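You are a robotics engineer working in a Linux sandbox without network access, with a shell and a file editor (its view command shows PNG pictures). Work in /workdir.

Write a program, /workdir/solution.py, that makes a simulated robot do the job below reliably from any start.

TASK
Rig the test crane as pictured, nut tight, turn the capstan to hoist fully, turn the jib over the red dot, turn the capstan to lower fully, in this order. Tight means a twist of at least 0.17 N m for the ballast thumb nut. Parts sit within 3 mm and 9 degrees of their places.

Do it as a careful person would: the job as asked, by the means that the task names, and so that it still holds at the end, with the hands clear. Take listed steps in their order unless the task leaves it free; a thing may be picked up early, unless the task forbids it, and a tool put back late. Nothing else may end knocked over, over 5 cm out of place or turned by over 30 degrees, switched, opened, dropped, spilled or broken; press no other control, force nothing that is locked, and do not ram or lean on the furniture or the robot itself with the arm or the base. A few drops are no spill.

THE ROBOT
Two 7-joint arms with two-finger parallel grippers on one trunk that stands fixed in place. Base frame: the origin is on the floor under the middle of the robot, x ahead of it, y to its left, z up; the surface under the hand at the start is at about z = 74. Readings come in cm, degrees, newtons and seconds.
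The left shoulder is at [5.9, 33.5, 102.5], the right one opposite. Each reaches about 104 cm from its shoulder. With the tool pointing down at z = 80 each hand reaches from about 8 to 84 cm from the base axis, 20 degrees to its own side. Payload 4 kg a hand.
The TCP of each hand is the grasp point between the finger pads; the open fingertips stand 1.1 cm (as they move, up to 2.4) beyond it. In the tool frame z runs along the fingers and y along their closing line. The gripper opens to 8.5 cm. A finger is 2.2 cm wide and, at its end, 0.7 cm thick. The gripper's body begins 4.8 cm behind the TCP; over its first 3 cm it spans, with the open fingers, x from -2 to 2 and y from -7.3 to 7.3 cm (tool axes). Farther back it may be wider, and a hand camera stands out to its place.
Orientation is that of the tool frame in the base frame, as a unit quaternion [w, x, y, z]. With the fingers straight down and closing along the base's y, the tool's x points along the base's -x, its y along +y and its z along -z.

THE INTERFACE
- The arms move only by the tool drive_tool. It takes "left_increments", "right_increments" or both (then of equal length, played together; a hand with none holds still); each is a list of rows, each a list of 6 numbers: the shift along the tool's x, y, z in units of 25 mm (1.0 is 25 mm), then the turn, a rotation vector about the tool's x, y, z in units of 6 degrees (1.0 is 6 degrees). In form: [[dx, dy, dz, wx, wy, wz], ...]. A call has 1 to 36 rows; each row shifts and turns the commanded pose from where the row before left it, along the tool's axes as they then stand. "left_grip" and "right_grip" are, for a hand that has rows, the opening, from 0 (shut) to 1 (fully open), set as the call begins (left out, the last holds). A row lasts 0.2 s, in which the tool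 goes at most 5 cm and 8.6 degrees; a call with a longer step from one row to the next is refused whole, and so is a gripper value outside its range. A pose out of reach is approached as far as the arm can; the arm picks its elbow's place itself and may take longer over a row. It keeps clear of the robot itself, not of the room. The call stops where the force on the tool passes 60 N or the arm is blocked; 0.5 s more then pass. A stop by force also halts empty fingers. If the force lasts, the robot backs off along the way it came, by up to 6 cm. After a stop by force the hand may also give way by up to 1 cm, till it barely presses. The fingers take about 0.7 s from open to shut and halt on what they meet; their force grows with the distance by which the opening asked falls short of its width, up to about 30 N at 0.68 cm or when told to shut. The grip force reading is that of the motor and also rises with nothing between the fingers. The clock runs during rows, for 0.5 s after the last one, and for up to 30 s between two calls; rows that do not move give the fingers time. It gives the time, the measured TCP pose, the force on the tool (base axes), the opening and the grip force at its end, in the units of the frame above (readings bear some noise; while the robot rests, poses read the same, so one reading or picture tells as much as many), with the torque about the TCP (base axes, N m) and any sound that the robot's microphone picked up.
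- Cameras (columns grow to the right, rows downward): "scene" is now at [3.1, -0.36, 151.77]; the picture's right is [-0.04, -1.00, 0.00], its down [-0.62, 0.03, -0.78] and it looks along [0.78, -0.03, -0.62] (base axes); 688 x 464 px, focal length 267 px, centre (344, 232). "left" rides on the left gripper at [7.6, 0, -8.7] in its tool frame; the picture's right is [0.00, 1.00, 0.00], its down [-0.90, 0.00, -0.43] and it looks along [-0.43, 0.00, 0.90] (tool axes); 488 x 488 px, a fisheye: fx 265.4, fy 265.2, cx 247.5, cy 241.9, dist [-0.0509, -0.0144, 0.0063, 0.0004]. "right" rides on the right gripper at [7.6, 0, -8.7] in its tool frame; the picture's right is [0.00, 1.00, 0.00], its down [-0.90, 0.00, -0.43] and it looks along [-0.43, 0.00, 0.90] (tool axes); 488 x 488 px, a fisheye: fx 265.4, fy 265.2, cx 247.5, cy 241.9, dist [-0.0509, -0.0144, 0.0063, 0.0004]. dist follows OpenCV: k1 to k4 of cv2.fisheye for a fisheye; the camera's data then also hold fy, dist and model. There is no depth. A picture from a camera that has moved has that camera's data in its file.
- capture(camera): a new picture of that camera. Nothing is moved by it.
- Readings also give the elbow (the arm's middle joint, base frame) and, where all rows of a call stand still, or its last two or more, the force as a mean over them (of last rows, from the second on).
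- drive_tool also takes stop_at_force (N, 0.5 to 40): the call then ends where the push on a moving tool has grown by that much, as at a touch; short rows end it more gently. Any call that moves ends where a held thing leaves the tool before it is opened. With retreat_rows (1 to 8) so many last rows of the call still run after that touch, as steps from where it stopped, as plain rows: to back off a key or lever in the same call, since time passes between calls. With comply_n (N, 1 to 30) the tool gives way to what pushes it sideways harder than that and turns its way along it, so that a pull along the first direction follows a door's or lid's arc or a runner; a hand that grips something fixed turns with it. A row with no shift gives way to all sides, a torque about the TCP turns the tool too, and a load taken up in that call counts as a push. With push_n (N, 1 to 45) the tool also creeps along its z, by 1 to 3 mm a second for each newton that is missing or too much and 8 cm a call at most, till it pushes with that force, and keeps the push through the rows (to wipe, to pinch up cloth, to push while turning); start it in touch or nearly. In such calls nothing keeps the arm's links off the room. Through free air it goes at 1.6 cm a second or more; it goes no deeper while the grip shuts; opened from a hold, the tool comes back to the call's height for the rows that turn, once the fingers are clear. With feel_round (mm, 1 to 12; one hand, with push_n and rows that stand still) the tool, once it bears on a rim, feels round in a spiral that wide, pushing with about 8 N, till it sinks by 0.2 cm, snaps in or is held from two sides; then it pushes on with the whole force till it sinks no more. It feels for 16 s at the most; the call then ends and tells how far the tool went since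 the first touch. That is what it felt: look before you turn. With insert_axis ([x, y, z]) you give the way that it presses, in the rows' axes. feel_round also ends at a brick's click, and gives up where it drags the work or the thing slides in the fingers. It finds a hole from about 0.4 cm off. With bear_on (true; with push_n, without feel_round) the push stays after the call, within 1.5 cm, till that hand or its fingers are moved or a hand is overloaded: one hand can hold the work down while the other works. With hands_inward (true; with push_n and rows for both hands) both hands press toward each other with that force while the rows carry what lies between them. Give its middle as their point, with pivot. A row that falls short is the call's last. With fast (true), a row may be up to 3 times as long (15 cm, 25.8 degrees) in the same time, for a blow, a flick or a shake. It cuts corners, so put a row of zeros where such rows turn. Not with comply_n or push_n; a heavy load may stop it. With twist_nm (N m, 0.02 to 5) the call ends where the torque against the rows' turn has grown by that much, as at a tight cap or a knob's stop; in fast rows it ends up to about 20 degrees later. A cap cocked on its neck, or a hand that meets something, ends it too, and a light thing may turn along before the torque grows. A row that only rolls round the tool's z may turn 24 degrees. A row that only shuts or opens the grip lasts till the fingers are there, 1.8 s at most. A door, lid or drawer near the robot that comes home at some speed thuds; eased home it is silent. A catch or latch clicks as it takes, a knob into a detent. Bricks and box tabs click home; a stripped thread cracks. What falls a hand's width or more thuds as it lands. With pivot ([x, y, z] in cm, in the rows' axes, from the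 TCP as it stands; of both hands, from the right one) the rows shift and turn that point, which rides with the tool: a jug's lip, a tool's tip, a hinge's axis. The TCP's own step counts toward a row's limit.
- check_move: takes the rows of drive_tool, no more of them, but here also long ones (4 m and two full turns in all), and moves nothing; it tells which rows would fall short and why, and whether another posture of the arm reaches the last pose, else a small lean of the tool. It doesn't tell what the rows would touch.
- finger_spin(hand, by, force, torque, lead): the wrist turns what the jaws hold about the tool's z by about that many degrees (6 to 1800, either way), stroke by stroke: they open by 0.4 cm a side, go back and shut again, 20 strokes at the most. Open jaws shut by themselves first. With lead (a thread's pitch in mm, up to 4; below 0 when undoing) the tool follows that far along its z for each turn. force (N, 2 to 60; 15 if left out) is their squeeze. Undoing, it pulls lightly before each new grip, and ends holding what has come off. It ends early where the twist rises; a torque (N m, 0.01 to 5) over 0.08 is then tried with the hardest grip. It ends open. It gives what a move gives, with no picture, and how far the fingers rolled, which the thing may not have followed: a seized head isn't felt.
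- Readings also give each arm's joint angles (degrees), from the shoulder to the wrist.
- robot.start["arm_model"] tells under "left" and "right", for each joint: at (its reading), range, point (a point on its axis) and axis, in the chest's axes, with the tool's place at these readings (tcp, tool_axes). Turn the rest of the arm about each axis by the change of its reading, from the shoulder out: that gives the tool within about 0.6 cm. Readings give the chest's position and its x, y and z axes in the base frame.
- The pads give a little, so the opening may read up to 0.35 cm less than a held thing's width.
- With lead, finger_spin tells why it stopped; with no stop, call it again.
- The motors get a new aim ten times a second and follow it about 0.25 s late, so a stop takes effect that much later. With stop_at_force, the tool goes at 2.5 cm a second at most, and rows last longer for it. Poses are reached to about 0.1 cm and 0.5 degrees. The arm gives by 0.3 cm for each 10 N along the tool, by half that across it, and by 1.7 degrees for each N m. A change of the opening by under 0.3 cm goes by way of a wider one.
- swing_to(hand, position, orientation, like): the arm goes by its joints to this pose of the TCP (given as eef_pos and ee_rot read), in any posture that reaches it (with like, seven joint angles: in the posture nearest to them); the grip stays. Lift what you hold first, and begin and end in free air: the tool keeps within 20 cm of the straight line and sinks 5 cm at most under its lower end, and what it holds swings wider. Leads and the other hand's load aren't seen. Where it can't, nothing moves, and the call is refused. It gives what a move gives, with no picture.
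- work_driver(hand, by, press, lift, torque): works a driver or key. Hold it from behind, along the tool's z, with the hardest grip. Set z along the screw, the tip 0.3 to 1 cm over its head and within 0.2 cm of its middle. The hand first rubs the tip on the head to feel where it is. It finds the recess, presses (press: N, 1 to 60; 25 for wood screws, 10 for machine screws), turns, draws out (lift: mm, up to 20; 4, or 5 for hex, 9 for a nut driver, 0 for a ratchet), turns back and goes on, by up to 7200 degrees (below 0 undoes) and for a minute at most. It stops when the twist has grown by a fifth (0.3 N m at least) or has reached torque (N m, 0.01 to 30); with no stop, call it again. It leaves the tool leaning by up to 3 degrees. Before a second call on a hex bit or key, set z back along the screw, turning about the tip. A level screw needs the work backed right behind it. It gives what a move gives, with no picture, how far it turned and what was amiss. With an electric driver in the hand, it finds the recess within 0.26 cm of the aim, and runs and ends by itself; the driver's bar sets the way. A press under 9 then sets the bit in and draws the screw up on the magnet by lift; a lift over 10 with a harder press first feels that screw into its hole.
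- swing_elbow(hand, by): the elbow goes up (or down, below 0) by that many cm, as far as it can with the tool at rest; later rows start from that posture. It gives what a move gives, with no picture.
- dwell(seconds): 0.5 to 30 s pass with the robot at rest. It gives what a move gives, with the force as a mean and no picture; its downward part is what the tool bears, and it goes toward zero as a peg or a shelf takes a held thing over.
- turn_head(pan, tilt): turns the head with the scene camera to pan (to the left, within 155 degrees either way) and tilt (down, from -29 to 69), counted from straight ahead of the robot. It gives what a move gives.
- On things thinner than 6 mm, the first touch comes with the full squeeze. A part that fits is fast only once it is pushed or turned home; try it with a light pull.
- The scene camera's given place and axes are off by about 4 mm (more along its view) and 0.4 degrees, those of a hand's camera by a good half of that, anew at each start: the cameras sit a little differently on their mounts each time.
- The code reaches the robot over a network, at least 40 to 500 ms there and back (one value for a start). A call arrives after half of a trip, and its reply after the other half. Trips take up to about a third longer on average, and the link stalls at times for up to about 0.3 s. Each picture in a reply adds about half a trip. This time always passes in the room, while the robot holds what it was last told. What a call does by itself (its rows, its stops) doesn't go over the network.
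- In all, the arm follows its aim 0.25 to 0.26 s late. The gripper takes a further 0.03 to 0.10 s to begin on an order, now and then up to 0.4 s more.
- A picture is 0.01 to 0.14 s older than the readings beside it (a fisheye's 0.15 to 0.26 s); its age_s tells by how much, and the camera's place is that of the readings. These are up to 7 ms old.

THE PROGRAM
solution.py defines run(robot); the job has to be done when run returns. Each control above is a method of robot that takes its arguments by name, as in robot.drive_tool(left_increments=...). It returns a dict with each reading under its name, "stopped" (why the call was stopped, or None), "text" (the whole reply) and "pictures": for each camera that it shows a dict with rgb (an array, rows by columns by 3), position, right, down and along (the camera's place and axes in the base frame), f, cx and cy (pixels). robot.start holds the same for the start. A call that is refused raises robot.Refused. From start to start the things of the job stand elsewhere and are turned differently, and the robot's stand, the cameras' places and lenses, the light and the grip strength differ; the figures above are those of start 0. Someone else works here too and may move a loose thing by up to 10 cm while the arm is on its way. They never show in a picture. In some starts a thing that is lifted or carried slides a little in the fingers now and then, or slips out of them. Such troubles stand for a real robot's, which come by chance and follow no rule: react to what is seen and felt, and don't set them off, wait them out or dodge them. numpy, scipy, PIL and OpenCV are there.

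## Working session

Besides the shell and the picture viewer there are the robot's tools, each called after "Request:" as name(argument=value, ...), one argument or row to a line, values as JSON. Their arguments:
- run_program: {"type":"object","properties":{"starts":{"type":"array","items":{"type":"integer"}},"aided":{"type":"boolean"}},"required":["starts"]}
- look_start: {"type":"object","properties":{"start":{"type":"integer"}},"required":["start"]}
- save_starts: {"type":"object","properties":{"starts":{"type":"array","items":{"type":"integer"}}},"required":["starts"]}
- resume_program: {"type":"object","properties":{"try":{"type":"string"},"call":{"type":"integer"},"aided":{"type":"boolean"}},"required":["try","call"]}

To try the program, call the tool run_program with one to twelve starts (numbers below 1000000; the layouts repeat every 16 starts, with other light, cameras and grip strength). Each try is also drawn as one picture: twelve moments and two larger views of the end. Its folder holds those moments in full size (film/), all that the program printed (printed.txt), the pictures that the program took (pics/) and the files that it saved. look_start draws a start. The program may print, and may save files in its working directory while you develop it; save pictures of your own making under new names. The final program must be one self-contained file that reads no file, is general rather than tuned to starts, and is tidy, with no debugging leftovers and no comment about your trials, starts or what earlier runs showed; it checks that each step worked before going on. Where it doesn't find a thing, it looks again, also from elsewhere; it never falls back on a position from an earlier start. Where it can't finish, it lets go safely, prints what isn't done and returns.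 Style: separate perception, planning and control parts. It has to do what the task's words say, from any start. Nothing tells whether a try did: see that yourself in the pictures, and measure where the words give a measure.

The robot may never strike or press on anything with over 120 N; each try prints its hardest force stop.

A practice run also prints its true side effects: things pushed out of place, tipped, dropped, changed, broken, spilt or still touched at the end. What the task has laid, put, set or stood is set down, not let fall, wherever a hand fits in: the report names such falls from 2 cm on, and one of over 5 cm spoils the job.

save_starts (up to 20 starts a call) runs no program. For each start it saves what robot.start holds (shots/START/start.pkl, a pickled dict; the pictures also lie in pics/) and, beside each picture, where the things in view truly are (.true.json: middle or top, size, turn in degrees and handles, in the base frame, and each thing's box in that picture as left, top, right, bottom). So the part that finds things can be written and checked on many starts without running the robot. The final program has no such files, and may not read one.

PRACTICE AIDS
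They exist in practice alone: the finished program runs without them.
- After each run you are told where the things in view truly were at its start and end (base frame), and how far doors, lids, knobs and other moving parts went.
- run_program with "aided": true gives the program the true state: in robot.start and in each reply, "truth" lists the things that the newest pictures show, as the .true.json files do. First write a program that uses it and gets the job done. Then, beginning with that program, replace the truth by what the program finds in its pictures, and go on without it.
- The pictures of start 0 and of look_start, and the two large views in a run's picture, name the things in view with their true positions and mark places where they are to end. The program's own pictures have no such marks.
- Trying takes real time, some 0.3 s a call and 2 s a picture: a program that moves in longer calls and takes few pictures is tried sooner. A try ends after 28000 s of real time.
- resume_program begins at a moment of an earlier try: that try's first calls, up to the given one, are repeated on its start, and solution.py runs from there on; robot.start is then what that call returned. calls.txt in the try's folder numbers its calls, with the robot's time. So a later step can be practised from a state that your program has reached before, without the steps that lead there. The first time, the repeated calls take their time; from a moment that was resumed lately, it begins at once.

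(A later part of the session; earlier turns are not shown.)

```bash
cd /workdir && cat > dev/lg.sh <<'E'
#!/bin/sh
grep -v "check_move.*every row" runs/$1/log.txt | sed 's/|\?\(left\|right\) joints allow.*//; s/ j\[[^]]*\]//; s/cpu=[0-9.]* //; s/drive_tool //; s/increm=/n/; s/, /,/g'
E
chmod +x dev/lg.sh; dev/lg.sh 013_start1 | grep -A12 "proper hold" | cut -c1-230; echo ....; dev/lg.sh 013_start4 | sed -n '/^21[0-9] /,/^229 /p' | cut -c1-230
```

```text
##### Setback: the right hand didn't get a proper hold of the ballast slab.
287 t=396.3 fit>empty_hand>withdraw r n3 -> [43.46,-0.61,79.68,-0.11,0.03,149.73] F[-0.2,-0.6,-0.2] M[0.01,-0.01,0.0] w4.55 
289 t=398.3 find>search>views>travel r n6 grip=0.12 -> [40.17,-9.41,91.5,0.04,0.23,161.81] F[0.2,0.1,-0.2] M[0.0,0.01,0.01] w1.05 
290 t=398.3 find>search>views>look capture r  PIC 68
   * recognise ballast slab [42.38,-10.11,74.58] yaw 44.0 tilt 0.0 ERR [-0.02,-0.01,-0.02] tyaw 44.0 ttilt 0 score 27.3 col 0.98 rim 0.82 shown 1.00
   * scan ballast slab [42.38,-10.11,74.58] yaw 44.0 tilt 0.0 ERR [-0.02,-0.01,-0.02] tyaw 44.0 ttilt 0
292 t=401.2 fetch>inspect>views>travel r n4 grip=0.12 -> [41.16,-16.96,83.73,-0.11,0.03,152.82] F[-0.3,-0.6,-0.7] M[0.02,0.0,-0.02] w1.05 
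293 t=401.2 fetch>inspect>views>look capture r  PIC 69
295 t=403.1 fetch>inspect>views>travel r n4 grip=0.12 -> [47.32,-4.86,83.94,0.22,-0.05,152.34] F[-0.3,0.1,0.0] M[-0.01,0.01,0.0] w1.05 
296 t=403.1 fetch>inspect>views>look capture r  PIC 70
   * recognise ballast slab [42.41,-10.09,74.61] yaw 43.7 tilt 0.0 ERR [0.01,0.01,0.01] tyaw 44.0 ttilt 0 score 60.4 col 0.99 rim 0.83 shown 1.00
298 t=406.5 fetch>take>pick>travel r n4 grip=0.61 -> [42.44,-10.34,82.19,0.0,-0.0,133.84] F[1.0,0.2,-0.7] M[0.02,0.0,-0.01] w5.16 
299 t=407.5 fetch>take>pick>travel r n2 -> [42.33,-10.12,80.53,0.04,0.11,133.95] F[-0.5,-0.6,0.1] M[0.02,0.0,0.02] w5.16 
....
211 t=283.4 fit>line_up>go>travel r n4 -> [57.67,-13.38,90.73,-0.23,0.57,-0.69] F[-1.0,0.7,-2.2] M[-0.01,-0.01,0.02] w3.01 
212 t=284.4 fit>line_up>go>travel r n2 -> [57.61,-13.45,89.07,-0.23,0.92,0.23] F[0.7,-0.2,-1.7] M[0.01,0.01,0.01] w3.01 
213 t=284.4 fit>line_up>look capture r  PIC 44
   * fit_held ballast slab [57.59,-13.5,87.05] yaw -89.8 tilt 4.2 ERR [0.09,0.0,0.35] tyaw 90.0 ttilt 0 score 18.7 col 0.94 rim 0.60 shown 1.00 HELD d[0.07,0.04,0.08,0.01,-3.29,-0.01]
214 t=285.6 fit>insert>settle r n2 -> [57.4,-13.48,88.02,0.33,-3.21,-0.34] F[-0.2,0.4,-2.0] M[0.02,0.02,0.01] w3.01 
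215 t=288.6 insert>engage>lower>feel r n14 stop_a=4.0 -> [57.39,-13.47,86.24,0.22,-3.09,-0.34] F[0.5,-0.5,-1.3] M[0.0,0.02,-0.01] w3.01 
   * lower 0.5466407297175238
216 t=289.4 insert>engage>slide_home>ease r n1 -> [57.4,-13.48,86.24,0.22,-3.21,-0.34] F[-0.2,-0.1,-0.6] M[-0.02,0.01,0.01] w3.01 
217 t=290.1 fit>insert>engage>slide_home r n1 -> [57.37,-13.46,86.44,-0.24,-3.55,-0.34] F[0.0,0.9,-1.7] M[0.03,-0.04,0.01] w3.01 
218 t=291.7 engage>slide_home>lower>feel r n6 stop_a=6.0 -> [57.39,-13.44,86.18,-0.01,-3.32,-0.34] F[-0.3,-0.1,-0.8] M[-0.01,0.05,-0.04] w3.01 
   * lower 0.4866407297175357
219 t=292.4 insert>engage>slide_home>ease r n1 -> [57.41,-13.44,86.18,-0.01,-3.44,-0.34] F[-0.4,0.0,-0.4] M[0.01,0.02,0.01] w3.01 
220 t=293.2 fit>insert>engage>slide_home r n1 -> [57.39,-13.54,86.5,-0.01,-3.44,-0.34] F[0.0,-0.2,-1.5] M[0.0,0.02,-0.02] w3.01 
221 t=294.9 engage>slide_home>lower>feel r n7 stop_a=6.0 -> [57.4,-13.53,86.18,-0.01,-3.32,-0.34] F[-0.9,-0.2,-0.8] M[-0.02,0.04,0.01] w3.01 
   * lower 0.4866407297175357
222 t=295.6 insert>engage>slide_home>ease r n1 -> [57.4,-13.53,86.18,-0.01,-3.32,-0.34] F[-0.3,-1.2,-1.1] M[0.0,0.05,0.04] w3.01 
223 t=296.4 fit>insert>engage>slide_home r n1 -> [57.39,-13.47,86.41,0.03,-3.32,1.03] F[-0.1,-0.2,-2.3] M[0.05,0.02,0.03] w3.01 
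224 t=297.9 engage>slide_home>lower>feel r n6 stop_a=6.0 -> [57.4,-13.47,86.15,0.03,-3.21,1.03] F[-1.1,-0.3,-0.9] M[0.0,0.03,0.01] w3.01 
   * lower 0.45664072971753455
225 t=298.6 insert>engage>slide_home>ease r n1 -> [57.4,-13.47,86.15,0.03,-3.21,1.03] F[-0.2,0.1,0.1] M[-0.04,0.02,-0.01] w3.01 
226 t=299.4 fit>insert>engage>slide_home r n1 -> [57.39,-13.51,86.42,-0.04,-3.09,-1.6] F[0.2,0.6,-2.4] M[0.03,-0.03,-0.02] w3.01 
227 t=300.8 engage>slide_home>lower>feel r n6 stop_a=6.0 -> [57.37,-13.5,86.14,-0.04,-2.98,-1.6] F[-0.2,0.1,-0.1] M[0.01,0.03,0.0] w3.01 
   * lower 0.44664072971752944
228 t=301.6 insert>engage>slide_home>ease r n1 -> [57.37,-13.5,86.14,-0.04,-2.98,-1.6] F[0.2,0.7,0.6] M[0.01,0.07,0.02] w3.01 
229 t=302.3 fit>insert>engage>slide_home r n1 -> [57.33,-13.47,86.37,-0.27,-3.56,2.52] F[-1.0,-0.5,-4.2] M[0.12,0.06,-0.16] w3.01 
```

```bash
cd /workdir && for s in 4 11; do dev/lg.sh 013_start$s | grep "start_thread\|spin" | cut -c1-260; done; for s in 1 4 11; do echo == $s; dev/lg.sh 013_start$s | grep "\* \(lower\|engage\|gap_on\)\|heard\|#####" | sed 's/.*heard/heard/' | awk '{if($1=="*"){ $1=""; if($3+0==$3) $3=sprintf("%.2f",$3)}; printf "%s%s", ($0~/#####/?"\n":" |"), $0}' | sed 's/##### //' | cut -c1-420; done
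```

```text
318 t=410.1 fit>insert>engage>start_thread r n24 push_n=3.0 -> [57.24,-13.62,87.83,0.57,0.25,-89.03] F[0.1,0.4,2.1] M[0.02,0.05,0.01] w2.38 
319 t=410.8 insert>engage>start_thread>ease r n1 -> [57.23,-13.62,87.83,0.56,0.25,-88.87] F[0.5,0.4,0.3] M[0.01,-0.02,-0.03] w2.38 
320 t=412.1 insert>engage>start_thread>feel r n5 stop_a=3.0 -> [57.22,-13.62,87.83,0.56,0.25,-88.7] F[-1.2,-1.3,-0.1] M[-0.02,0.03,-0.03] w2.38 
324 t=467.3 fit>tighten>spin finger_spin r by=720.0 lead=1.0 torque=0.25 -> [57.25,-13.53,87.45,0.65,0.0,-89.35] F[0.1,0.8,0.2] M[-0.02,0.0,0.0] w3.57 fingers rolled: 720.0|strokes: 5
327 t=521.3 fit>tighten>spin finger_spin r by=720.0 lead=1.0 torque=0.25 -> [57.37,-13.47,87.26,0.24,0.57,-88.54] F[-0.6,0.8,-0.4] M[-0.01,0.01,0.01] w3.57 fingers rolled: 720.0|strokes: 5
330 t=570.3 fit>tighten>spin finger_spin r by=720.0 lead=1.0 torque=0.25 -> [57.5,-13.54,86.9,-0.14,0.21,-59.43] F[0.6,0.6,-0.2] M[0.04,0.01,0.0] w3.54 fingers rolled: 556.0|strokes: 5|stopped: the twist at the wrist rose to the torque asked for
311 t=441.2 fit>insert>engage>start_thread r n24 push_n=3.0 -> [62.5,-18.42,87.71,0.08,-0.57,-90.16] F[-0.5,2.7,2.3] M[0.07,0.02,0.04] w2.38 
312 t=442.0 insert>engage>start_thread>ease r n1 -> [62.5,-18.41,87.71,0.0,-0.49,-90.0] F[-0.5,1.6,2.8] M[0.09,0.01,0.01] w2.38 
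313 t=443.6 insert>engage>start_thread>feel r n5 stop_a=3.0 -> [62.42,-18.41,87.7,-0.16,-0.49,-89.92] F[-0.1,-0.5,-1.7] M[0.0,-0.01,-0.05] w2.38 
317 t=499.1 fit>tighten>spin finger_spin r by=720.0 lead=1.0 torque=0.25 -> [62.51,-18.47,87.4,0.65,0.16,-89.84] F[-0.2,0.2,0.4] M[-0.01,0.02,0.01] w3.67 fingers rolled: 720.0|strokes: 5
321 t=554.4 fit>tighten>spin finger_spin r by=720.0 lead=1.0 torque=0.25 -> [62.52,-18.42,87.27,0.57,0.24,-89.6] F[-0.1,-0.1,0.1] M[-0.03,0.0,0.0] w3.61 fingers rolled: 720.0|strokes: 5
323 t=603.6 fit>tighten>spin finger_spin r by=720.0 lead=1.0 torque=0.25 -> [62.49,-18.47,87.02,0.26,0.38,-67.83] F[-1.2,-0.5,0.1] M[-0.01,-0.01,0.04] w3.61 fingers rolled: 556.0|strokes: 5|stopped: the twist at the wrist rose to the torque asked for
== 1

Now finding the crane.
Setback: the right hand fell short of its aim.
Setback: the right hand fell short of its aim.
Now fitting the ballast slab. | lower -0.06 | engage True | gap_on_peg -0.01
Now fitting the ballast slab. | lower 2.18 | lower -0.06 | engage True | gap_on_peg -0.00
Now fitting the ballast slab.
Setback: the right hand didn't get a proper hold of the ballast slab. | lower -0.01 | engage True | gap_on_peg 0.03
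Now fitting the thumb nut. | lower 0.63 | engage True
Setback: the thumb nut doesn't get tight. | gap_on_peg 0.02 | gap_on_peg -0.10
Now fitting the engine hood. | lower 0.48 | engage True | gap_on_peg -0.17
Now fitting the exhaust stack.
Setback: the exhaust stack isn't where it was seen. | lower 0.70 | engage True | gap_on_peg -0.05
Now fitting the cab.
Setback: the cab isn't where it was seen.
Setback: the cab isn't where it was seen. | lower 0.02 | engage True | gap_on_peg 0.04
Now fitting the capstan knob. | lower 0.51 | engage True | gap_on_peg -0.18
Now hoisting.
Now turning the jib.
Now lowering.
The crane is rigged and tested.
calls 902 pics 184 cpu 174
== 4

Now finding the crane.
Now fitting the ballast slab. | lower 0.11 | engage True | gap_on_peg 0.01
Now fitting the ballast slab. | lower 0.71 | lower 0.02 | engage True | gap_on_peg 0.09
Now fitting the ballast slab. | lower 0.55 | lower 0.49 | lower 0.49 | lower 0.46 | lower 0.45 | lower 0.46 | lower 0.49 | lower 0.50
Setback: was refused (row 1 steps farther than a row can; nothing moved). | gap_on_peg 0.03 | lower 0.05 | engage True | gap_on_peg 0.07
Now fitting the thumb nut. | lower 0.69 | engage True | gap_on_peg 0.02
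Now fitting the engine hood. | lower -0.06 | engage True | gap_on_peg 0.04
Now fitting the exhaust stack. | lower 0.67 | engage True | gap_on_peg 0.02
Now fitting the cab. | lower 0.06 | engage True | gap_on_peg 0.06
Now fitting the capstan knob. | lower 0.56 | engage True | gap_on_peg -0.08
Now hoisting.
Now turning the jib.
Now lowering.
The crane is rigged and tested.
calls 718 pics 117 cpu 118
== 11

Now finding the crane.
Now fitting the ballast slab. | lower 0.01 | engage True | gap_on_peg 0.12
Now fitting the ballast slab. | lower 0.04 | engage True | gap_on_peg -0.00
Now fitting the ballast slab. | lower 0.04 | engage True | gap_on_peg 0.04
Now fitting the thumb nut. | lower 0.68 | engage True | gap_on_peg 0.01
Now fitting the engine hood. | lower 0.52 | engage True | gap_on_peg -0.21
Now fitting the exhaust stack.
Setback: the exhaust stack isn't where it was seen.
Setback: the exhaust stack isn't where it was seen.
Setback: the exhaust stack isn't where it was seen.
Setback: the exhaust stack isn't where it was seen.
Setback: the exhaust stack isn't where it was seen.
Setback: the exhaust stack isn't where it was seen.
Setback: the exhaust stack isn't where it was seen.
Setback: the exhaust stack isn't where it was seen. | lower 0.02 | engage True | gap_on_peg -0.01
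Now fitting the cab. | lower 0.03 | engage True | gap_on_peg 0.05
Now fitting the capstan knob. | lower 0.48 | engage True | gap_on_peg -0.24
Now hoisting.
Now turning the jib.
Now lowering.
The crane is rigged and tested.
calls 976 pics 222 cpu 257
```

```bash
cd /workdir && sed -i 's/joints allow.\*\/\//joints allow[^|]*\/\//' dev/lg.sh; cat dev/lg.sh; for s in 1 4 11; do echo == $s; dev/lg.sh 013_start$s | grep "fit_held" | sed 's/\* fit_held //; s/\[[^]]*\] yaw [-0-9.]* //; s/tyaw [-0-9.]* //' ; done;  dev/lg.sh 013_start4 | sed -n '/^20[0-9] /,/^211 /p' | cut -c1-200
```

```text
#!/bin/sh
grep -v "check_move.*every row" runs/$1/log.txt | sed 's/|\?\(left\|right\) joints allow[^|]*//; s/ j\[[^]]*\]//; s/cpu=[0-9.]* //; s/drive_tool //; s/increm=/n/; s/, /,/g'
== 1
   ballast slab tilt 0.4 ERR [-0.07,-0.04,-0.11] ttilt 0 score 26.0 col 1.00 rim 0.76 shown 1.00 HELD d[-0.09,0.07,0.0,0.06,-0.54,0.05]
   ballast slab tilt 0.6 ERR [-0.0,-0.05,-0.11] ttilt 1 score 25.8 col 0.99 rim 0.79 shown 1.00 HELD d[-0.06,0.07,-0.02,0.08,0.0,0.05]
   ballast slab tilt 0.2 ERR [-0.02,-0.11,-0.08] ttilt 0 score 26.0 col 0.99 rim 0.77 shown 1.00 HELD d[0.01,0.08,0.03,0.03,-0.07,0.17]
   ballast slab tilt 0.2 ERR [-0.03,-0.12,-0.11] ttilt 0 score 25.4 col 0.98 rim 0.76 shown 1.00 HELD d[-0.01,0.08,0.06,0.04,0.04,0.17]
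   ballast slab tilt 0.1 ERR [-0.09,-0.11,-0.04] ttilt 0 score 25.9 col 0.99 rim 0.77 shown 1.00 HELD d[-0.07,0.08,0.09,0.04,-0.09,0.14]
   ballast slab tilt 0.7 ERR [-0.04,-0.1,-0.11] ttilt 0 score 24.7 col 0.99 rim 0.74 shown 1.00 HELD d[-0.04,0.08,0.07,0.04,0.37,0.18]
   thumb nut tilt 0.3 ERR [0.08,0.07,-0.04] ttilt 1 score 5.1 col 0.97 rim 0.58 shown 1.00 HELD d[0.02,0.06,-0.03,0.03,0.06,0.0]
   thumb nut tilt 0.0 ERR [0.06,-0.04,-0.04] ttilt 0 score 4.9 col 0.99 rim 0.42 shown 1.00 HELD d[0.03,0.05,-0.05,0.03,-0.04,0.0]
   engine hood tilt 2.7 ERR [-0.2,-0.03,-0.28] ttilt 0 score 23.6 col 1.00 rim 0.65 shown 1.00 HELD d[-0.1,0.03,0.28,-0.05,2.4,0.03]
   engine hood tilt 3.5 ERR [-0.02,-0.01,-0.2] ttilt 2 score 20.5 col 1.00 rim 0.48 shown 1.00 HELD d[-0.03,0.03,0.12,-0.04,-1.13,-0.03]
   exhaust stack tilt 1.2 ERR [-0.0,-0.07,-0.03] ttilt 0 score 1.3 col 1.35 rim 0.49 shown 0.97 HELD d[0.02,0.06,0.02,0.15,-1.09,0.0]
   exhaust stack tilt 0.8 ERR [-0.04,-0.11,0.02] ttilt 1 score 0.8 col 1.43 rim 0.38 shown 0.97 HELD d[0.06,0.07,0.02,-0.03,-0.32,-0.0]
   cab tilt 1.4 ERR [0.04,-0.01,-0.19] ttilt 1 score 17.2 col 0.99 rim 0.59 shown 1.00 HELD d[-0.01,0.05,0.04,0.07,1.29,0.14]
   cab tilt 0.3 ERR [-0.05,0.07,-0.02] ttilt 1 score 18.4 col 0.99 rim 0.58 shown 1.00 HELD d[0.09,0.06,-0.05,0.07,1.37,0.1]
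   capstan knob tilt 1.5 ERR [0.03,-0.13,-0.22] ttilt 0 score 7.3 col 0.93 rim 0.51 shown 1.00 HELD d[0.01,0.02,0.11,-0.0,1.53,0.0]
   capstan knob tilt 0.5 ERR [0.08,-0.09,-0.23] ttilt 1 score 6.2 col 0.88 rim 0.46 shown 1.00 HELD d[-0.02,0.05,0.13,-0.01,0.81,0.0]
== 4
   ballast slab tilt 0.6 ERR [-0.07,-0.01,0.05] ttilt 1 score 26.0 col 0.97 rim 0.80 shown 1.00 HELD d[0.06,0.04,0.28,0.02,-0.46,0.11]
   ballast slab tilt 0.4 ERR [0.04,-0.08,0.07] ttilt 0 score 26.3 col 0.97 rim 0.81 shown 1.00 HELD d[0.1,0.04,0.25,0.05,-0.03,0.05]
   ballast slab tilt 0.2 ERR [-0.04,-0.06,-0.09] ttilt 0 score 27.0 col 0.99 rim 0.82 shown 1.00 HELD d[-0.04,0.04,0.04,0.05,-0.17,0.0]
   ballast slab tilt 0.3 ERR [-0.0,-0.04,-0.03] ttilt 0 score 26.3 col 0.98 rim 0.80 shown 1.00 HELD d[-0.02,0.05,0.01,0.05,0.15,0.06]
   ballast slab tilt 0.9 ERR [0.03,-0.01,0.09] ttilt 1 score 26.2 col 0.99 rim 0.79 shown 1.00 HELD d[0.05,0.04,0.36,0.02,0.69,0.08]
   ballast slab tilt 4.2 ERR [0.09,0.0,0.35] ttilt 0 score 18.7 col 0.94 rim 0.60 shown 1.00 HELD d[0.07,0.04,0.08,0.01,-3.29,-0.01]
   thumb nut tilt 0.2 ERR [-0.0,0.0,0.07] ttilt 0 score 5.5 col 0.99 rim 0.61 shown 1.00 HELD d[-0.04,0.03,-0.02,0.02,0.12,0.0]
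   thumb nut tilt 0.4 ERR [0.01,0.01,0.09] ttilt 0 score 5.0 col 0.99 rim 0.42 shown 1.00 HELD d[-0.03,0.03,-0.03,0.01,0.36,-0.0]
   engine hood tilt 2.4 ERR [-0.14,-0.05,-0.18] ttilt 0 score 23.3 col 1.00 rim 0.63 shown 1.00 HELD d[-0.05,0.01,0.21,-0.1,2.63,0.08]
   engine hood tilt 2.7 ERR [0.0,0.02,-0.11] ttilt 2 score 22.5 col 1.00 rim 0.56 shown 1.00 HELD d[0.01,0.03,0.07,-0.06,-0.06,0.04]
   exhaust stack tilt 0.5 ERR [-0.01,-0.03,0.01] ttilt 0 score 1.6 col 1.38 rim 0.56 shown 0.98 HELD d[0.0,0.03,-0.01,0.02,-0.0,0.0]
   exhaust stack tilt 0.5 ERR [-0.04,-0.04,0.09] ttilt 1 score 1.0 col 1.35 rim 0.44 shown 0.98 HELD d[0.03,0.02,-0.02,-0.06,0.23,0.0]
   cab tilt 1.6 ERR [0.07,-0.01,-0.01] ttilt 0 score 17.6 col 1.00 rim 0.65 shown 1.00 HELD d[-0.03,0.02,0.06,-0.02,1.35,0.15]
   cab tilt 0.5 ERR [-0.02,0.04,0.02] ttilt 1 score 19.4 col 1.00 rim 0.66 shown 1.00 HELD d[0.0,0.04,-0.01,0.06,0.69,0.09]
   capstan knob tilt 1.4 ERR [0.04,-0.09,-0.18] ttilt 0 score 8.5 col 0.96 rim 0.58 shown 1.00 HELD d[-0.08,0.03,0.12,0.01,1.27,-0.0]
   capstan knob tilt 0.6 ERR [-0.02,-0.02,-0.12] ttilt 2 score 5.9 col 0.85 rim 0.48 shown 1.00 HELD d[-0.07,0.02,0.06,0.03,0.86,0.0]
== 11
   ballast slab tilt 0.2 ERR [-0.03,0.03,-0.04] ttilt 0 score 26.7 col 0.99 rim 0.80 shown 1.00 HELD d[-0.03,-0.02,0.04,-0.02,0.04,0.09]
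   ballast slab tilt 0.1 ERR [-0.02,-0.02,0.04] ttilt 0 score 26.7 col 0.96 rim 0.85 shown 1.00 HELD d[-0.02,-0.01,0.04,-0.02,0.24,0.06]
   ballast slab tilt 0.4 ERR [0.03,0.03,0.01] ttilt 1 score 26.4 col 0.98 rim 0.81 shown 1.00 HELD d[-0.03,-0.02,0.01,-0.01,-0.25,0.13]
   ballast slab tilt 0.5 ERR [-0.04,0.06,-0.04] ttilt 0 score 26.4 col 0.97 rim 0.83 shown 1.00 HELD d[-0.03,-0.02,0.01,-0.01,-0.16,0.12]
   ballast slab tilt 0.4 ERR [-0.05,0.05,0.05] ttilt 0 score 27.5 col 0.99 rim 0.83 shown 1.00 HELD d[-0.01,-0.02,-0.0,-0.01,-0.22,0.18]
   ballast slab tilt 0.2 ERR [-0.02,0.05,0.05] ttilt 0 score 26.2 col 0.97 rim 0.82 shown 1.00 HELD d[-0.01,-0.01,-0.0,-0.02,-0.28,0.19]
   thumb nut tilt 0.2 ERR [-0.07,-0.0,0.02] ttilt 0 score 5.1 col 0.97 rim 0.49 shown 1.00 HELD d[0.01,-0.02,-0.04,-0.01,0.08,-0.0]
   thumb nut tilt 0.6 ERR [-0.05,0.05,0.1] ttilt 0 score 5.4 col 0.98 rim 0.49 shown 1.00 HELD d[0.04,-0.02,-0.08,-0.02,0.11,-0.0]
   engine hood tilt 2.0 ERR [0.01,0.03,-0.17] ttilt 0 score 23.7 col 1.00 rim 0.56 shown 1.00 HELD d[-0.13,0.01,0.03,-0.09,-2.1,0.11]
   engine hood tilt 0.2 ERR [0.02,-0.02,-0.13] ttilt 2 score 21.4 col 1.00 rim 0.46 shown 1.00 HELD d[-0.1,0.01,0.0,-0.05,-1.99,0.11]
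   exhaust stack tilt 0.7 ERR [0.03,-0.01,0.06] ttilt 1 score 1.8 col 1.44 rim 0.59 shown 0.98 HELD d[0.03,-0.02,0.0,0.0,0.44,0.0]
   exhaust stack tilt 0.3 ERR [0.04,-0.03,0.04] ttilt 0 score 1.3 col 1.48 rim 0.47 shown 0.99 HELD d[0.03,-0.01,-0.02,-0.01,0.23,0.0]
   cab tilt 1.5 ERR [0.04,0.0,0.01] ttilt 1 score 17.1 col 1.00 rim 0.63 shown 1.00 HELD d[0.08,-0.04,0.05,0.01,1.44,-0.01]
   cab tilt 0.2 ERR [-0.03,-0.02,0.07] ttilt 1 score 19.9 col 1.00 rim 0.67 shown 1.00 HELD d[0.1,-0.03,0.01,-0.06,1.17,0.02]
   capstan knob tilt 0.3 ERR [0.03,-0.02,-0.21] ttilt 0 score 8.3 col 0.97 rim 0.53 shown 1.00 HELD d[-0.08,-0.01,0.07,-0.01,0.23,0.0]
   capstan knob tilt 0.2 ERR [-0.01,-0.03,-0.19] ttilt 1 score 6.4 col 0.86 rim 0.51 shown 1.00 HELD d[-0.06,-0.02,0.04,0.02,0.32,-0.0]
200 t=269.5 fetch>take>pick>travel r n15 grip=0.61 -> [38.56,-1.52,82.1,0.04,-0.16,120.41] F[0.8,-0.3,0.6] M[-0.05,-0.02,0.03] w5.23 
201 t=270.4 fetch>take>pick>travel r n2 -> [38.37,-1.39,80.51,-0.44,0.39,119.84] F[0.3,0.2,-0.2] M[0.02,-0.03,-0.01] w5.23 
202 t=270.4 fetch>take>pick>look capture r  PIC 42
   * judge ballast slab [38.49,-1.45,74.61] yaw 29.9 tilt 0.2 ERR [0.09,-0.05,0.01] tyaw -150.0 ttilt 0 score 30.1 col 0.99 rim 0.87 shown 1.00
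203 t=271.7 fetch>take>pick>settle r n2 -> [38.4,-1.45,79.63,0.04,-0.16,119.84] F[-0.9,-0.7,1.0] M[0.0,0.01,-0.01] w5.23 
204 t=273.8 fetch>take>pick>feel r n8 stop_a=4.0 -> [38.38,-1.4,76.56,0.04,-0.16,119.84] F[-0.3,-0.4,0.0] M[-0.01,0.04,0.0] w5.23 
205 t=275.5 take>pick>grip>set_fingers r n1 grip=0.0 -> [38.39,-1.41,76.57,0.04,-0.16,119.84] F[0.7,-0.3,-0.3] M[0.04,-0.03,0.04] w3.01 
207 t=280.5 fit>line_up>views>travel r n21 -> [55.18,-20.72,96.63,0.14,0.33,-8.6] F[-0.2,0.3,-1.8] M[-0.05,0.02,0.0] w3.01 
208 t=281.4 fit>line_up>views>travel r n2 -> [54.78,-20.58,96.69,0.21,-0.25,-9.06] F[0.6,0.4,-1.7] M[0.0,0.01,-0.03] w3.01 
209 t=281.4 fit>line_up>views>look capture r  PIC 43
   * fit_held ballast slab [54.73,-20.61,94.39] yaw -99.1 tilt 0.9 ERR [0.03,-0.01,0.09] tyaw 81.0 ttilt 1 score 26.2 col 0.99 rim 0.79 shown 1.00 HELD d[0.05,0.04,0.36,0.02,0.69,0.08]
   * refind crane [57.49,-22.46,80.68] yaw -90.3 tilt 0.0 ERR [-0.01,0.04,-0.02] tyaw 0.0 ttilt None score 334.1 col 0.99 rim 0.70 shown 0.92
211 t=283.4 fit>line_up>go>travel r n4 -> [57.67,-13.38,90.73,-0.23,0.57,-0.69] F[-1.0,0.7,-2.2] M[-0.01,-0.01,0.02] w3.01 
```

```bash
cd /workdir && for s in 1 4 11; do echo == $s; dev/lg.sh 013_start$s | grep "heard\|press\|insert>engage>lower\|\* lower" | grep -v "press>ease" | sed 's/t=[0-9.]* //; s/insert>engage>//' | cut -c1-210 | tail -14; done
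```

```text
== 1
   * lower 0.4797258058815146
447 press_home>press r n4 push_n=7.0 -> [66.23,-14.48,83.53,0.11,-0.69,-0.92] F[-1.5,1.6,5.8] M[-0.06,0.28,0.01] w5.02 |heard: snap
514 lower>feel r n8 stop_a=4.0 -> [66.36,-15.59,87.17,-0.0,-0.11,-0.34] F[-1.2,0.2,0.5] M[0.02,0.0,0.02] w1.28 |stopped in row 5 (right hand): TOUCH
   * lower 0.6978850601543627
515 press_home>press r n4 push_n=7.0 -> [66.35,-15.55,86.55,-0.0,-0.11,-0.34] F[-0.7,0.9,-1.0] M[0.01,-0.03,0.02] w1.28 |heard: snap
690 lower>feel r n7 stop_a=4.0 -> [58.9,-15.33,84.34,0.13,-1.03,181.72] F[2.9,1.2,-1.7] M[-0.14,0.11,-0.04] w3.86 |heard: snap|stopped in row 7 (right hand): TOUCH
   * lower 0.02209847867150927
691 press_home>press r n4 push_n=7.0 -> [58.9,-15.32,84.33,0.13,-1.26,181.72] F[0.0,-1.5,7.2] M[-0.09,0.1,0.01] w3.86 
693 press_home>press r n4 push_n=12.0 -> [58.9,-15.32,84.33,0.14,-1.49,181.72] F[-2.6,-1.9,10.8] M[-0.12,0.12,-0.03] w3.86 
695 press_home>press r n4 push_n=18.0 -> [58.91,-15.32,84.31,0.26,-1.83,181.72] F[-3.7,-3.7,16.5] M[-0.08,0.06,-0.03] w3.86 
750 lower>feel r n8 stop_a=4.0 -> [62.47,-9.05,87.29,-1.22,0.39,91.62] F[0.2,-1.4,1.2] M[-0.04,-0.03,-0.01] w2.94 |stopped in row 7 (right hand): TOUCH
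   * lower 0.5095924696657335
751 press_home>press r n4 push_n=7.0 -> [62.49,-9.08,87.24,-1.3,0.31,91.46] F[-1.7,-1.4,7.7] M[-0.02,0.05,-0.01] w2.94 
753 press_home>press r n4 push_n=12.0 -> [62.5,-9.15,86.54,-1.05,0.07,91.46] F[-3.0,-2.1,12.2] M[-0.04,0.13,-0.04] w2.94 |heard: snap
== 4
366 press_home>press r n4 push_n=7.0 -> [61.24,-24.47,83.6,0.34,0.23,0.69] F[-4.8,-0.2,7.1] M[0.22,0.22,0.05] w4.99 
368 press_home>press r n4 push_n=12.0 -> [61.25,-24.47,83.59,0.46,0.0,0.69] F[-5.2,0.2,10.5] M[0.01,0.08,0.02] w4.99 
370 press_home>press r n4 push_n=18.0 -> [61.25,-24.45,83.59,0.34,0.0,0.8] F[-8.2,0.8,17.8] M[0.01,0.19,0.12] w4.99 
433 lower>feel r n8 stop_a=4.0 -> [61.41,-25.64,87.26,0.23,0.35,0.8] F[-0.7,0.6,0.0] M[-0.02,0.05,0.05] w1.26 |stopped in row 5 (right hand): TOUCH
   * lower 0.6662165068385377
434 press_home>press r n4 push_n=7.0 -> [61.37,-25.64,86.63,0.23,0.35,0.8] F[-0.4,0.5,1.3] M[0.02,0.06,-0.01] w1.26 |heard: snap
489 lower>feel r n8 stop_a=4.0 -> [53.94,-25.35,84.55,0.23,-0.46,181.38] F[3.9,0.5,-2.9] M[-0.05,0.23,-0.07] w3.85 |heard: snap|stopped in row 8 (right hand): TOUCH
   * lower 0.06040448122689668
490 press_home>press r n4 push_n=7.0 -> [53.94,-25.35,84.55,0.24,-0.57,181.38] F[0.1,-1.1,8.7] M[-0.03,0.25,-0.08] w3.85 
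492 press_home>press r n4 push_n=12.0 -> [53.95,-25.35,84.54,0.24,-0.68,181.38] F[-1.0,-1.0,10.6] M[0.0,0.22,-0.04] w3.85 
494 press_home>press r n4 push_n=18.0 -> [53.95,-25.35,84.54,0.24,-0.8,181.38] F[-2.4,-2.3,17.4] M[0.04,0.23,-0.05] w3.85 
552 lower>feel r n8 stop_a=4.0 -> [57.3,-19.08,87.35,-0.65,-0.01,91.13] F[-0.5,0.3,-0.3] M[0.0,0.0,-0.01] w2.98 |stopped in row 5 (right hand): TOUCH
   * lower 0.5564074225386406
553 press_home>press r n4 push_n=7.0 -> [57.32,-19.04,86.63,-0.57,0.07,91.3] F[-0.5,2.2,6.3] M[0.06,0.19,-0.04] w2.98 |heard: snap
== 11
698 lower>feel r n8 stop_a=4.0 -> [66.26,-30.66,86.51,-0.23,-0.0,0.23] F[0.2,-0.1,-1.0] M[-0.01,0.02,-0.01] w1.28 |heard: snap|stopped in row 8 (right hand): TOUCH
   * lower 0.017379057151515553
699 press_home>press r n4 push_n=7.0 -> [66.29,-30.64,86.5,-0.23,-0.23,0.34] F[-3.5,0.6,8.1] M[0.0,0.05,-0.02] w1.28 
701 press_home>press r n4 push_n=12.0 -> [66.29,-30.62,86.5,-0.23,-0.34,0.34] F[-2.7,0.5,11.5] M[0.04,0.08,0.01] w1.28 
703 press_home>press r n4 push_n=18.0 -> [66.36,-30.56,86.41,0.0,-0.46,0.34] F[-2.8,1.4,17.1] M[0.04,0.06,0.04] w1.28 
757 lower>feel r n8 stop_a=4.0 -> [58.97,-30.33,84.53,0.02,-1.03,181.72] F[0.8,-0.9,-0.6] M[0.01,0.13,0.03] w3.85 |heard: snap|stopped in row 8 (right hand): TOUCH
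   * lower 0.0297495079271215
758 press_home>press r n4 push_n=7.0 -> [58.97,-30.33,84.52,-0.1,-1.26,181.72] F[-1.2,-1.9,6.8] M[0.11,0.2,-0.1] w3.85 
760 press_home>press r n4 push_n=12.0 -> [58.99,-30.34,84.52,-0.09,-1.49,181.72] F[-2.6,-2.2,12.5] M[0.03,0.16,-0.04] w3.85 
762 press_home>press r n4 push_n=18.0 -> [58.99,-30.34,84.51,0.03,-1.83,181.83] F[-2.9,-2.2,17.9] M[0.06,0.05,0.0] w3.85 
817 lower>feel r n9 stop_a=4.0 -> [62.46,-24.0,87.21,-0.16,0.16,91.46] F[-1.3,0.2,-0.8] M[0.0,0.02,-0.05] w2.99 |stopped in row 7 (right hand): TOUCH
   * lower 0.48498821726845165
818 press_home>press r n4 push_n=7.0 -> [62.47,-24.01,86.72,-0.32,-0.33,91.94] F[-0.3,0.2,-0.3] M[-0.04,-0.02,-0.01] w2.99 
820 press_home>press r n4 push_n=12.0 -> [62.48,-24.04,86.47,-0.32,-0.17,91.46] F[-5.7,-0.9,11.8] M[0.02,0.11,-0.09] w2.99 |heard: snap
```

```bash
cd /workdir && for s in 1 4 11; do echo == $s; dev/lg.sh 013_start$s | grep "\* recognise\|Setback\|Now fit\|relay>set_down>feel\|PIC" | awk '/PIC/{p=$NF; split($3,a,">"); w=$3; next} /recognise/{ if(w~/inspect/) print "I" p, $0; else if ($0~/stack/ ) print "S" p,$0; next} /set_down/{print "   setdown",$4,$7,$8;next} {print}' | sed 's/\* recognise //; s/  */ /g; s/score [-0-9.]* //' | cut -c1-170 | awk '/^S/{ if ($(NF-2)<0.4 || $(NF-4)<0.55) {n++; next}} {print} END{print n" rejected stack guesses"}'; done
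```

```text
== 1
##### Setback: the right hand fell short of its aim.
##### Setback: the right hand fell short of its aim.
S41 exhaust stack [67.53,8.37,74.65] yaw -158.0 tilt 90.0 ERR [7.63,0.17,-1.25] tyaw -127.0 ttilt 0 col 0.63 rim 0.49 shown 1.00
##### Now fitting the ballast slab.
I43 ballast slab [66.8,17.52,75.18] yaw 144.9 tilt 0.1 ERR [0.1,0.02,-0.02] tyaw -35.0 ttilt 0 col 0.96 rim 0.89 shown 1.00
 setdown l -> [43.69,-0.3,76.15,0.0,-0.0,-60.26]
I46 ballast slab [43.72,-0.34,74.48] yaw 119.7 tilt 0.1 ERR [0.02,-0.04,-0.12] tyaw -60.0 ttilt 0 col 0.98 rim 0.85 shown 1.00
##### Now fitting the ballast slab.
I53 ballast slab [53.75,33.67,74.61] yaw 50.0 tilt 0.2 ERR [0.15,-0.03,0.01] tyaw 50.0 ttilt 0 col 0.98 rim 0.86 shown 1.00
 setdown l -> [43.61,-0.38,76.19,0.06,0.1,-60.0]
I56 ballast slab [43.66,-0.57,74.59] yaw 119.7 tilt 0.2 ERR [0.06,-0.07,-0.01] tyaw 120.0 ttilt 0 col 0.98 rim 0.86 shown 1.00
##### Now fitting the ballast slab.
I63 ballast slab [78.11,29.05,75.17] yaw 155.5 tilt 0.1 ERR [0.01,-0.05,-0.03] tyaw 156.0 ttilt 0 col 0.96 rim 0.79 shown 1.00
 setdown l -> [43.58,-0.27,76.34,-8.84,4.95,-119.77]
I66 ballast slab [43.51,-0.59,74.53] yaw 60.1 tilt 0.1 ERR [0.01,-0.09,-0.07] tyaw 60.0 ttilt 0 col 0.99 rim 0.89 shown 1.00
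##### Setback: the right hand didn't get a proper hold of the ballast slab.
I70 ballast slab [42.41,-10.09,74.61] yaw 43.7 tilt 0.0 ERR [0.01,0.01,0.01] tyaw 44.0 ttilt 0 col 0.99 rim 0.83 shown 1.00
##### Now fitting the thumb nut.
I77 thumb nut [71.17,39.33,74.76] yaw 1.7 tilt 0.0 ERR [0.07,0.03,0.06] tyaw 19.0 ttilt 0 col 0.91 rim 0.74 shown 1.00
 setdown l -> [43.58,-0.48,76.99,0.21,0.14,-60.41]
I80 thumb nut [43.6,-0.54,74.69] yaw -0.6 tilt 0.0 ERR [-0.0,-0.04,-0.01] tyaw -134.0 ttilt 0 col 0.94 rim 0.72 shown 1.00
##### Setback: the thumb nut doesn't get tight.
##### Now fitting the engine hood.
I89 engine hood [43.37,8.76,75.53] yaw 62.6 tilt 0.2 ERR [-0.03,-0.04,-0.07] tyaw 63.0 ttilt 0 col 0.95 rim 0.71 shown 1.00
##### Now fitting the exhaust stack.
I96 exhaust stack [68.07,8.36,74.34] yaw -100.9 tilt 90.3 ERR [8.17,0.16,-1.56] tyaw -127.0 ttilt 0 col 0.14 rim 0.30 shown 0.96
##### Setback: the exhaust stack isn't where it was seen.
S97 exhaust stack [59.99,8.17,75.9] yaw 0.9 tilt 0.0 ERR [0.09,-0.03,0.0] tyaw -127.0 ttilt 0 col 1.36 rim 0.41 shown 1.00
I99 exhaust stack [59.94,8.07,76.0] yaw 0.2 tilt 0.1 ERR [0.04,-0.13,0.1] tyaw -127.0 ttilt 0 col 1.11 rim 0.54 shown 1.00
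 setdown l -> [43.52,-0.56,77.42,-0.1,0.06,-60.0]
I102 exhaust stack [43.65,-0.8,75.9] yaw 0.1 tilt 0.1 ERR [0.05,-0.1,0.0] tyaw 82.0 ttilt 0 col 1.45 rim 0.82 shown 1.00
##### Now fitting the cab.
I109 cab [70.79,29.23,76.57] yaw -97.9 tilt 0.5 ERR [0.09,-0.07,-0.03] tyaw -98.0 ttilt 0 col 0.59 rim 0.73 shown 1.00
 setdown l -> [43.53,-0.51,77.85,0.17,0.3,-60.26]
I112 cab [43.5,-0.54,75.9] yaw -150.5 tilt 0.4 ERR [-0.0,-0.04,-0.1] tyaw -151.0 ttilt 0 col 0.50 rim 0.82 shown 1.00
##### Setback: the cab isn't where it was seen.
I116 cab [43.49,-0.53,75.89] yaw -150.5 tilt 0.1 ERR [-0.01,-0.03,-0.11] tyaw -151.0 ttilt 0 col 0.51 rim 0.81 shown 1.00
##### Setback: the cab isn't where it was seen.
I147 cab [43.48,-0.54,75.85] yaw -150.4 tilt 0.1 ERR [-0.02,-0.04,-0.15] tyaw -151.0 ttilt 0 col 0.84 rim 0.83 shown 1.00
##### Now fitting the capstan knob.
I154 capstan knob [74.76,13.06,75.24] yaw -3.1 tilt 0.0 ERR [0.06,-0.04,-0.26] tyaw -82.0 ttilt 0 col 0.99 rim 0.87 shown 0.97
 setdown l -> [43.74,0.05,76.62,-8.36,4.86,-120.12]
I157 capstan knob [43.65,-0.26,74.75] yaw -125.8 tilt 0.3 ERR [0.05,-0.06,-0.15] tyaw 161.0 ttilt 0 col 0.90 rim 0.85 shown 1.00
19 rejected stack guesses
== 4
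S15 exhaust stack [49.06,18.58,76.51] yaw 0.5 tilt 0.0 ERR [-0.04,0.08,0.01] tyaw -149.0 ttilt 0 col 0.96 rim 0.54 shown 1.00
##### Now fitting the ballast slab.
I21 ballast slab [43.92,4.62,74.65] yaw 43.3 tilt 0.1 ERR [0.02,-0.08,0.05] tyaw 43.0 ttilt 0 col 0.97 rim 0.90 shown 1.00
##### Now fitting the ballast slab.
I28 ballast slab [64.55,0.39,75.28] yaw 39.9 tilt 1.2 ERR [0.05,-0.01,0.08] tyaw -140.0 ttilt 0 col 0.97 rim 0.89 shown 1.00
 setdown l -> [38.47,-1.45,76.71,0.0,-0.0,-59.9]
I31 ballast slab [38.42,-1.45,74.59] yaw 30.2 tilt 0.1 ERR [0.02,-0.05,-0.01] tyaw -150.0 ttilt 0 col 0.98 rim 0.87 shown 1.00
##### Now fitting the ballast slab.
I38 ballast slab [65.25,9.08,75.36] yaw 114.4 tilt 0.0 ERR [0.05,-0.02,0.16] tyaw -66.0 ttilt 0 col 0.95 rim 0.90 shown 1.00
 setdown l -> [38.48,-1.52,76.74,-0.16,-0.04,-60.0]
I41 ballast slab [38.43,-1.48,74.62] yaw 30.0 tilt 0.2 ERR [0.03,-0.08,0.02] tyaw -150.0 ttilt 0 col 0.98 rim 0.87 shown 1.00
##### Setback: was refused (row 1 steps farther than a row can; nothing moved).
##### Now fitting the thumb nut.
I50 thumb nut [50.25,25.29,74.87] yaw 1.7 tilt 0.0 ERR [0.05,-0.01,0.17] tyaw -71.0 ttilt 0 col 0.76 rim 0.80 shown 1.00
 setdown l -> [38.75,-10.49,77.03,0.06,0.1,-59.75]
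I53 thumb nut [38.71,-10.44,74.81] yaw 1.5 tilt 0.0 ERR [0.01,-0.04,0.11] tyaw -43.0 ttilt 0 col 0.83 rim 0.72 shown 1.00
##### Now fitting the engine hood.
I60 engine hood [56.84,2.71,76.14] yaw -113.4 tilt 0.0 ERR [-0.06,-0.09,-0.06] tyaw -114.0 ttilt 0 col 0.94 rim 0.74 shown 1.00
##### Now fitting the exhaust stack.
I67 exhaust stack [49.14,18.51,76.59] yaw -0.0 tilt 0.2 ERR [0.04,0.01,0.09] tyaw -149.0 ttilt 0 col 1.25 rim 0.68 shown 1.00
 setdown l -> [38.78,-10.15,77.38,0.02,0.26,-60.1]
I70 exhaust stack [38.82,-10.25,75.95] yaw -1.0 tilt 0.1 ERR [0.02,-0.05,0.05] tyaw -95.0 ttilt 0 col 1.46 rim 0.86 shown 1.00
##### Now fitting the cab.
I77 cab [69.47,19.21,76.6] yaw 144.0 tilt 0.1 ERR [-0.03,0.01,0.0] tyaw 144.0 ttilt 0 col 0.80 rim 0.76 shown 1.00
 setdown l -> [38.65,-10.54,77.75,0.1,-0.06,-60.26]
I80 cab [38.61,-10.54,75.94] yaw 120.3 tilt 0.1 ERR [0.01,-0.04,-0.06] tyaw 120.0 ttilt 0 col 0.80 rim 0.84 shown 1.00
##### Now fitting the capstan knob.
I87 capstan knob [56.95,12.21,75.46] yaw 4.8 tilt 0.0 ERR [0.05,0.01,-0.04] tyaw -86.0 ttilt 0 col 0.92 rim 0.88 shown 1.00
 setdown l -> [38.7,-10.6,76.61,-0.1,0.06,-60.26]
I90 capstan knob [38.78,-10.7,74.84] yaw 25.3 tilt 0.1 ERR [-0.02,-0.0,-0.06] tyaw -62.0 ttilt 0 col 0.88 rim 0.88 shown 1.00
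1 rejected stack guesses
== 11
##### Now fitting the ballast slab.
I44 ballast slab [45.8,8.3,74.64] yaw 52.5 tilt 0.1 ERR [-0.1,0.0,0.04] tyaw -127.0 ttilt 0 col 0.96 rim 0.88 shown 1.00
##### Now fitting the ballast slab.
I51 ballast slab [66.99,3.7,75.21] yaw 26.4 tilt 0.0 ERR [0.09,-0.0,0.01] tyaw -154.0 ttilt 0 col 0.94 rim 0.91 shown 1.00
 setdown l -> [43.63,-15.51,76.16,-0.16,-0.04,-60.26]
I54 ballast slab [43.59,-15.43,74.63] yaw -59.7 tilt 0.2 ERR [-0.01,-0.03,0.03] tyaw 120.0 ttilt 0 col 0.99 rim 0.87 shown 1.00
##### Now fitting the ballast slab.
I61 ballast slab [86.25,17.33,74.55] yaw 130.2 tilt 0.1 ERR [0.05,0.03,-0.05] tyaw 130.0 ttilt 0 col 1.00 rim 0.89 shown 1.00
 setdown l -> [42.84,-15.81,76.5,15.12,-26.08,-150.11]
I64 ballast slab [43.52,-15.41,74.63] yaw 30.1 tilt 0.1 ERR [0.02,-0.01,0.03] tyaw -150.0 ttilt 0 col 0.99 rim 0.87 shown 1.00
##### Now fitting the thumb nut.
I71 thumb nut [56.0,-2.36,75.35] yaw -3.4 tilt 0.0 ERR [-0.0,0.04,0.05] tyaw 150.0 ttilt 0 col 0.83 rim 0.87 shown 1.00
##### Now fitting the engine hood.
I78 engine hood [48.81,0.88,75.52] yaw 68.8 tilt 0.1 ERR [0.01,-0.02,-0.08] tyaw 69.0 ttilt 0 col 0.97 rim 0.77 shown 1.00
##### Now fitting the exhaust stack.
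S93 exhaust stack [51.02,-55.3,75.78] yaw 1.3 tilt 3.4 ERR [-13.18,-47.9,-0.12] tyaw 90.0 ttilt 0 col 0.71 rim 0.55 shown 1.00
I95 exhaust stack [50.98,-54.99,75.65] yaw 5.2 tilt 0.5 ERR [-13.22,-47.59,-0.25] tyaw 90.0 ttilt 0 col 0.22 rim 0.16 shown 1.00
##### Setback: the exhaust stack isn't where it was seen.
S96 exhaust stack [50.9,-55.22,75.89] yaw -2.4 tilt 0.0 ERR [-13.3,-47.82,-0.01] tyaw 90.0 ttilt 0 col 0.63 rim 0.49 shown 1.00
I98 exhaust stack [51.01,-55.16,75.83] yaw -1.4 tilt 0.0 ERR [-13.19,-47.76,-0.07] tyaw 90.0 ttilt 0 col 0.21 rim 0.17 shown 1.00
##### Setback: the exhaust stack isn't where it was seen.
S99 exhaust stack [51.02,-55.45,75.89] yaw 0.6 tilt 0.0 ERR [-13.18,-48.05,-0.01] tyaw 90.0 ttilt 0 col 0.78 rim 0.54 shown 1.00
S100 exhaust stack [51.04,-55.24,75.57] yaw 0.7 tilt 5.6 ERR [-13.16,-47.84,-0.33] tyaw 90.0 ttilt 0 col 0.60 rim 0.57 shown 1.00
S102 exhaust stack [66.46,-71.78,74.62] yaw 53.6 tilt 90.0 ERR [2.26,-64.38,-1.28] tyaw 90.0 ttilt 0 col 0.69 rim 0.40 shown 1.00
I104 exhaust stack [66.35,-71.73,74.61] yaw 27.0 tilt 90.0 ERR [2.15,-64.33,-1.29] tyaw 90.0 ttilt 0 col 0.38 rim 0.22 shown 1.00
##### Setback: the exhaust stack isn't where it was seen.
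S105 exhaust stack [66.87,-65.7,75.97] yaw -2.8 tilt 3.0 ERR [2.67,-58.3,0.07] tyaw 90.0 ttilt 0 col 0.94 rim 0.43 shown 1.00
I107 exhaust stack [65.42,-66.87,74.7] yaw 8.3 tilt 90.0 ERR [1.22,-59.47,-1.2] tyaw 90.0 ttilt 0 col 0.39 rim 0.07 shown 1.00
##### Setback: the exhaust stack isn't where it was seen.
S110 exhaust stack [69.56,-60.92,75.84] yaw 0.5 tilt 11.7 ERR [5.36,-53.52,-0.06] tyaw 90.0 ttilt 0 col 0.93 rim 0.51 shown 0.62
I112 exhaust stack [70.48,-62.3,74.58] yaw -0.0 tilt 90.0 ERR [6.28,-54.9,-1.32] tyaw 90.0 ttilt 0 col 0.06 rim 0.22 shown 1.00
##### Setback: the exhaust stack isn't where it was seen.
S129 exhaust stack [24.75,-3.7,74.63] yaw -112.8 tilt 90.0 ERR [-39.45,3.7,-1.27] tyaw 90.0 ttilt 0 col 0.58 rim 0.48 shown 1.00
I131 exhaust stack [24.7,-3.5,74.66] yaw -100.0 tilt 90.0 ERR [-39.5,3.9,-1.24] tyaw 90.0 ttilt 0 col 0.09 rim 0.22 shown 1.00
##### Setback: the exhaust stack isn't where it was seen.
S136 exhaust stack [54.69,-10.18,74.65] yaw 15.3 tilt 90.0 ERR [-9.51,-2.78,-1.25] tyaw 90.0 ttilt 0 col 1.46 rim 0.60 shown 0.87
I138 exhaust stack [56.95,-9.86,74.49] yaw 14.2 tilt 93.0 ERR [-7.25,-2.46,-1.41] tyaw 90.0 ttilt 0 col 1.06 rim 0.02 shown 0.55
##### Setback: the exhaust stack isn't where it was seen.
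S142 exhaust stack [54.64,-10.27,74.66] yaw 2.7 tilt 90.0 ERR [-9.56,-2.87,-1.24] tyaw 90.0 ttilt 0 col 1.49 rim 0.70 shown 0.80
I144 exhaust stack [55.3,-10.06,74.34] yaw -19.8 tilt 81.3 ERR [-8.9,-2.66,-1.56] tyaw 90.0 ttilt 0 col 0.17 rim 0.11 shown 0.35
##### Setback: the exhaust stack isn't where it was seen.
S156 exhaust stack [59.44,-17.64,81.35] yaw 156.6 tilt 93.9 ERR [-4.76,-10.24,5.45] tyaw 90.0 ttilt 0 col 0.63 rim 0.51 shown 0.15
S173 exhaust stack [64.1,-7.38,75.9] yaw -0.2 tilt 0.0 ERR [-0.1,0.02,0.0] tyaw 90.0 ttilt 0 col 1.47 rim 0.67 shown 1.00
I175 exhaust stack [64.19,-7.38,75.94] yaw 1.5 tilt 0.0 ERR [-0.01,0.02,0.04] tyaw 90.0 ttilt 0 col 1.45 rim 0.61 shown 1.00
##### Now fitting the cab.
I182 cab [67.92,20.37,76.12] yaw -17.5 tilt 0.2 ERR [0.12,0.07,0.12] tyaw -17.0 ttilt 0 col 0.91 rim 0.72 shown 1.00
 setdown l -> [43.53,-15.44,77.95,0.26,-0.01,-59.75]
I185 cab [43.54,-15.47,75.98] yaw -149.4 tilt 0.2 ERR [0.04,0.03,-0.02] tyaw -150.0 ttilt 0 col 0.79 rim 0.85 shown 1.00
##### Now fitting the capstan knob.
I192 capstan knob [55.88,16.08,75.24] yaw 4.1 tilt 9.8 ERR [0.08,-0.02,0.04] tyaw 174.0 ttilt 15 col 0.97 rim 0.75 shown 1.00
 setdown l -> [43.52,-15.41,76.85,0.2,-0.11,-60.0]
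I195 capstan knob [43.4,-15.38,74.77] yaw 0.3 tilt 0.0 ERR [0.0,0.02,-0.13] tyaw -148.0 ttilt 0 col 0.91 rim 0.85 shown 1.00
188 rejected stack guesses
```

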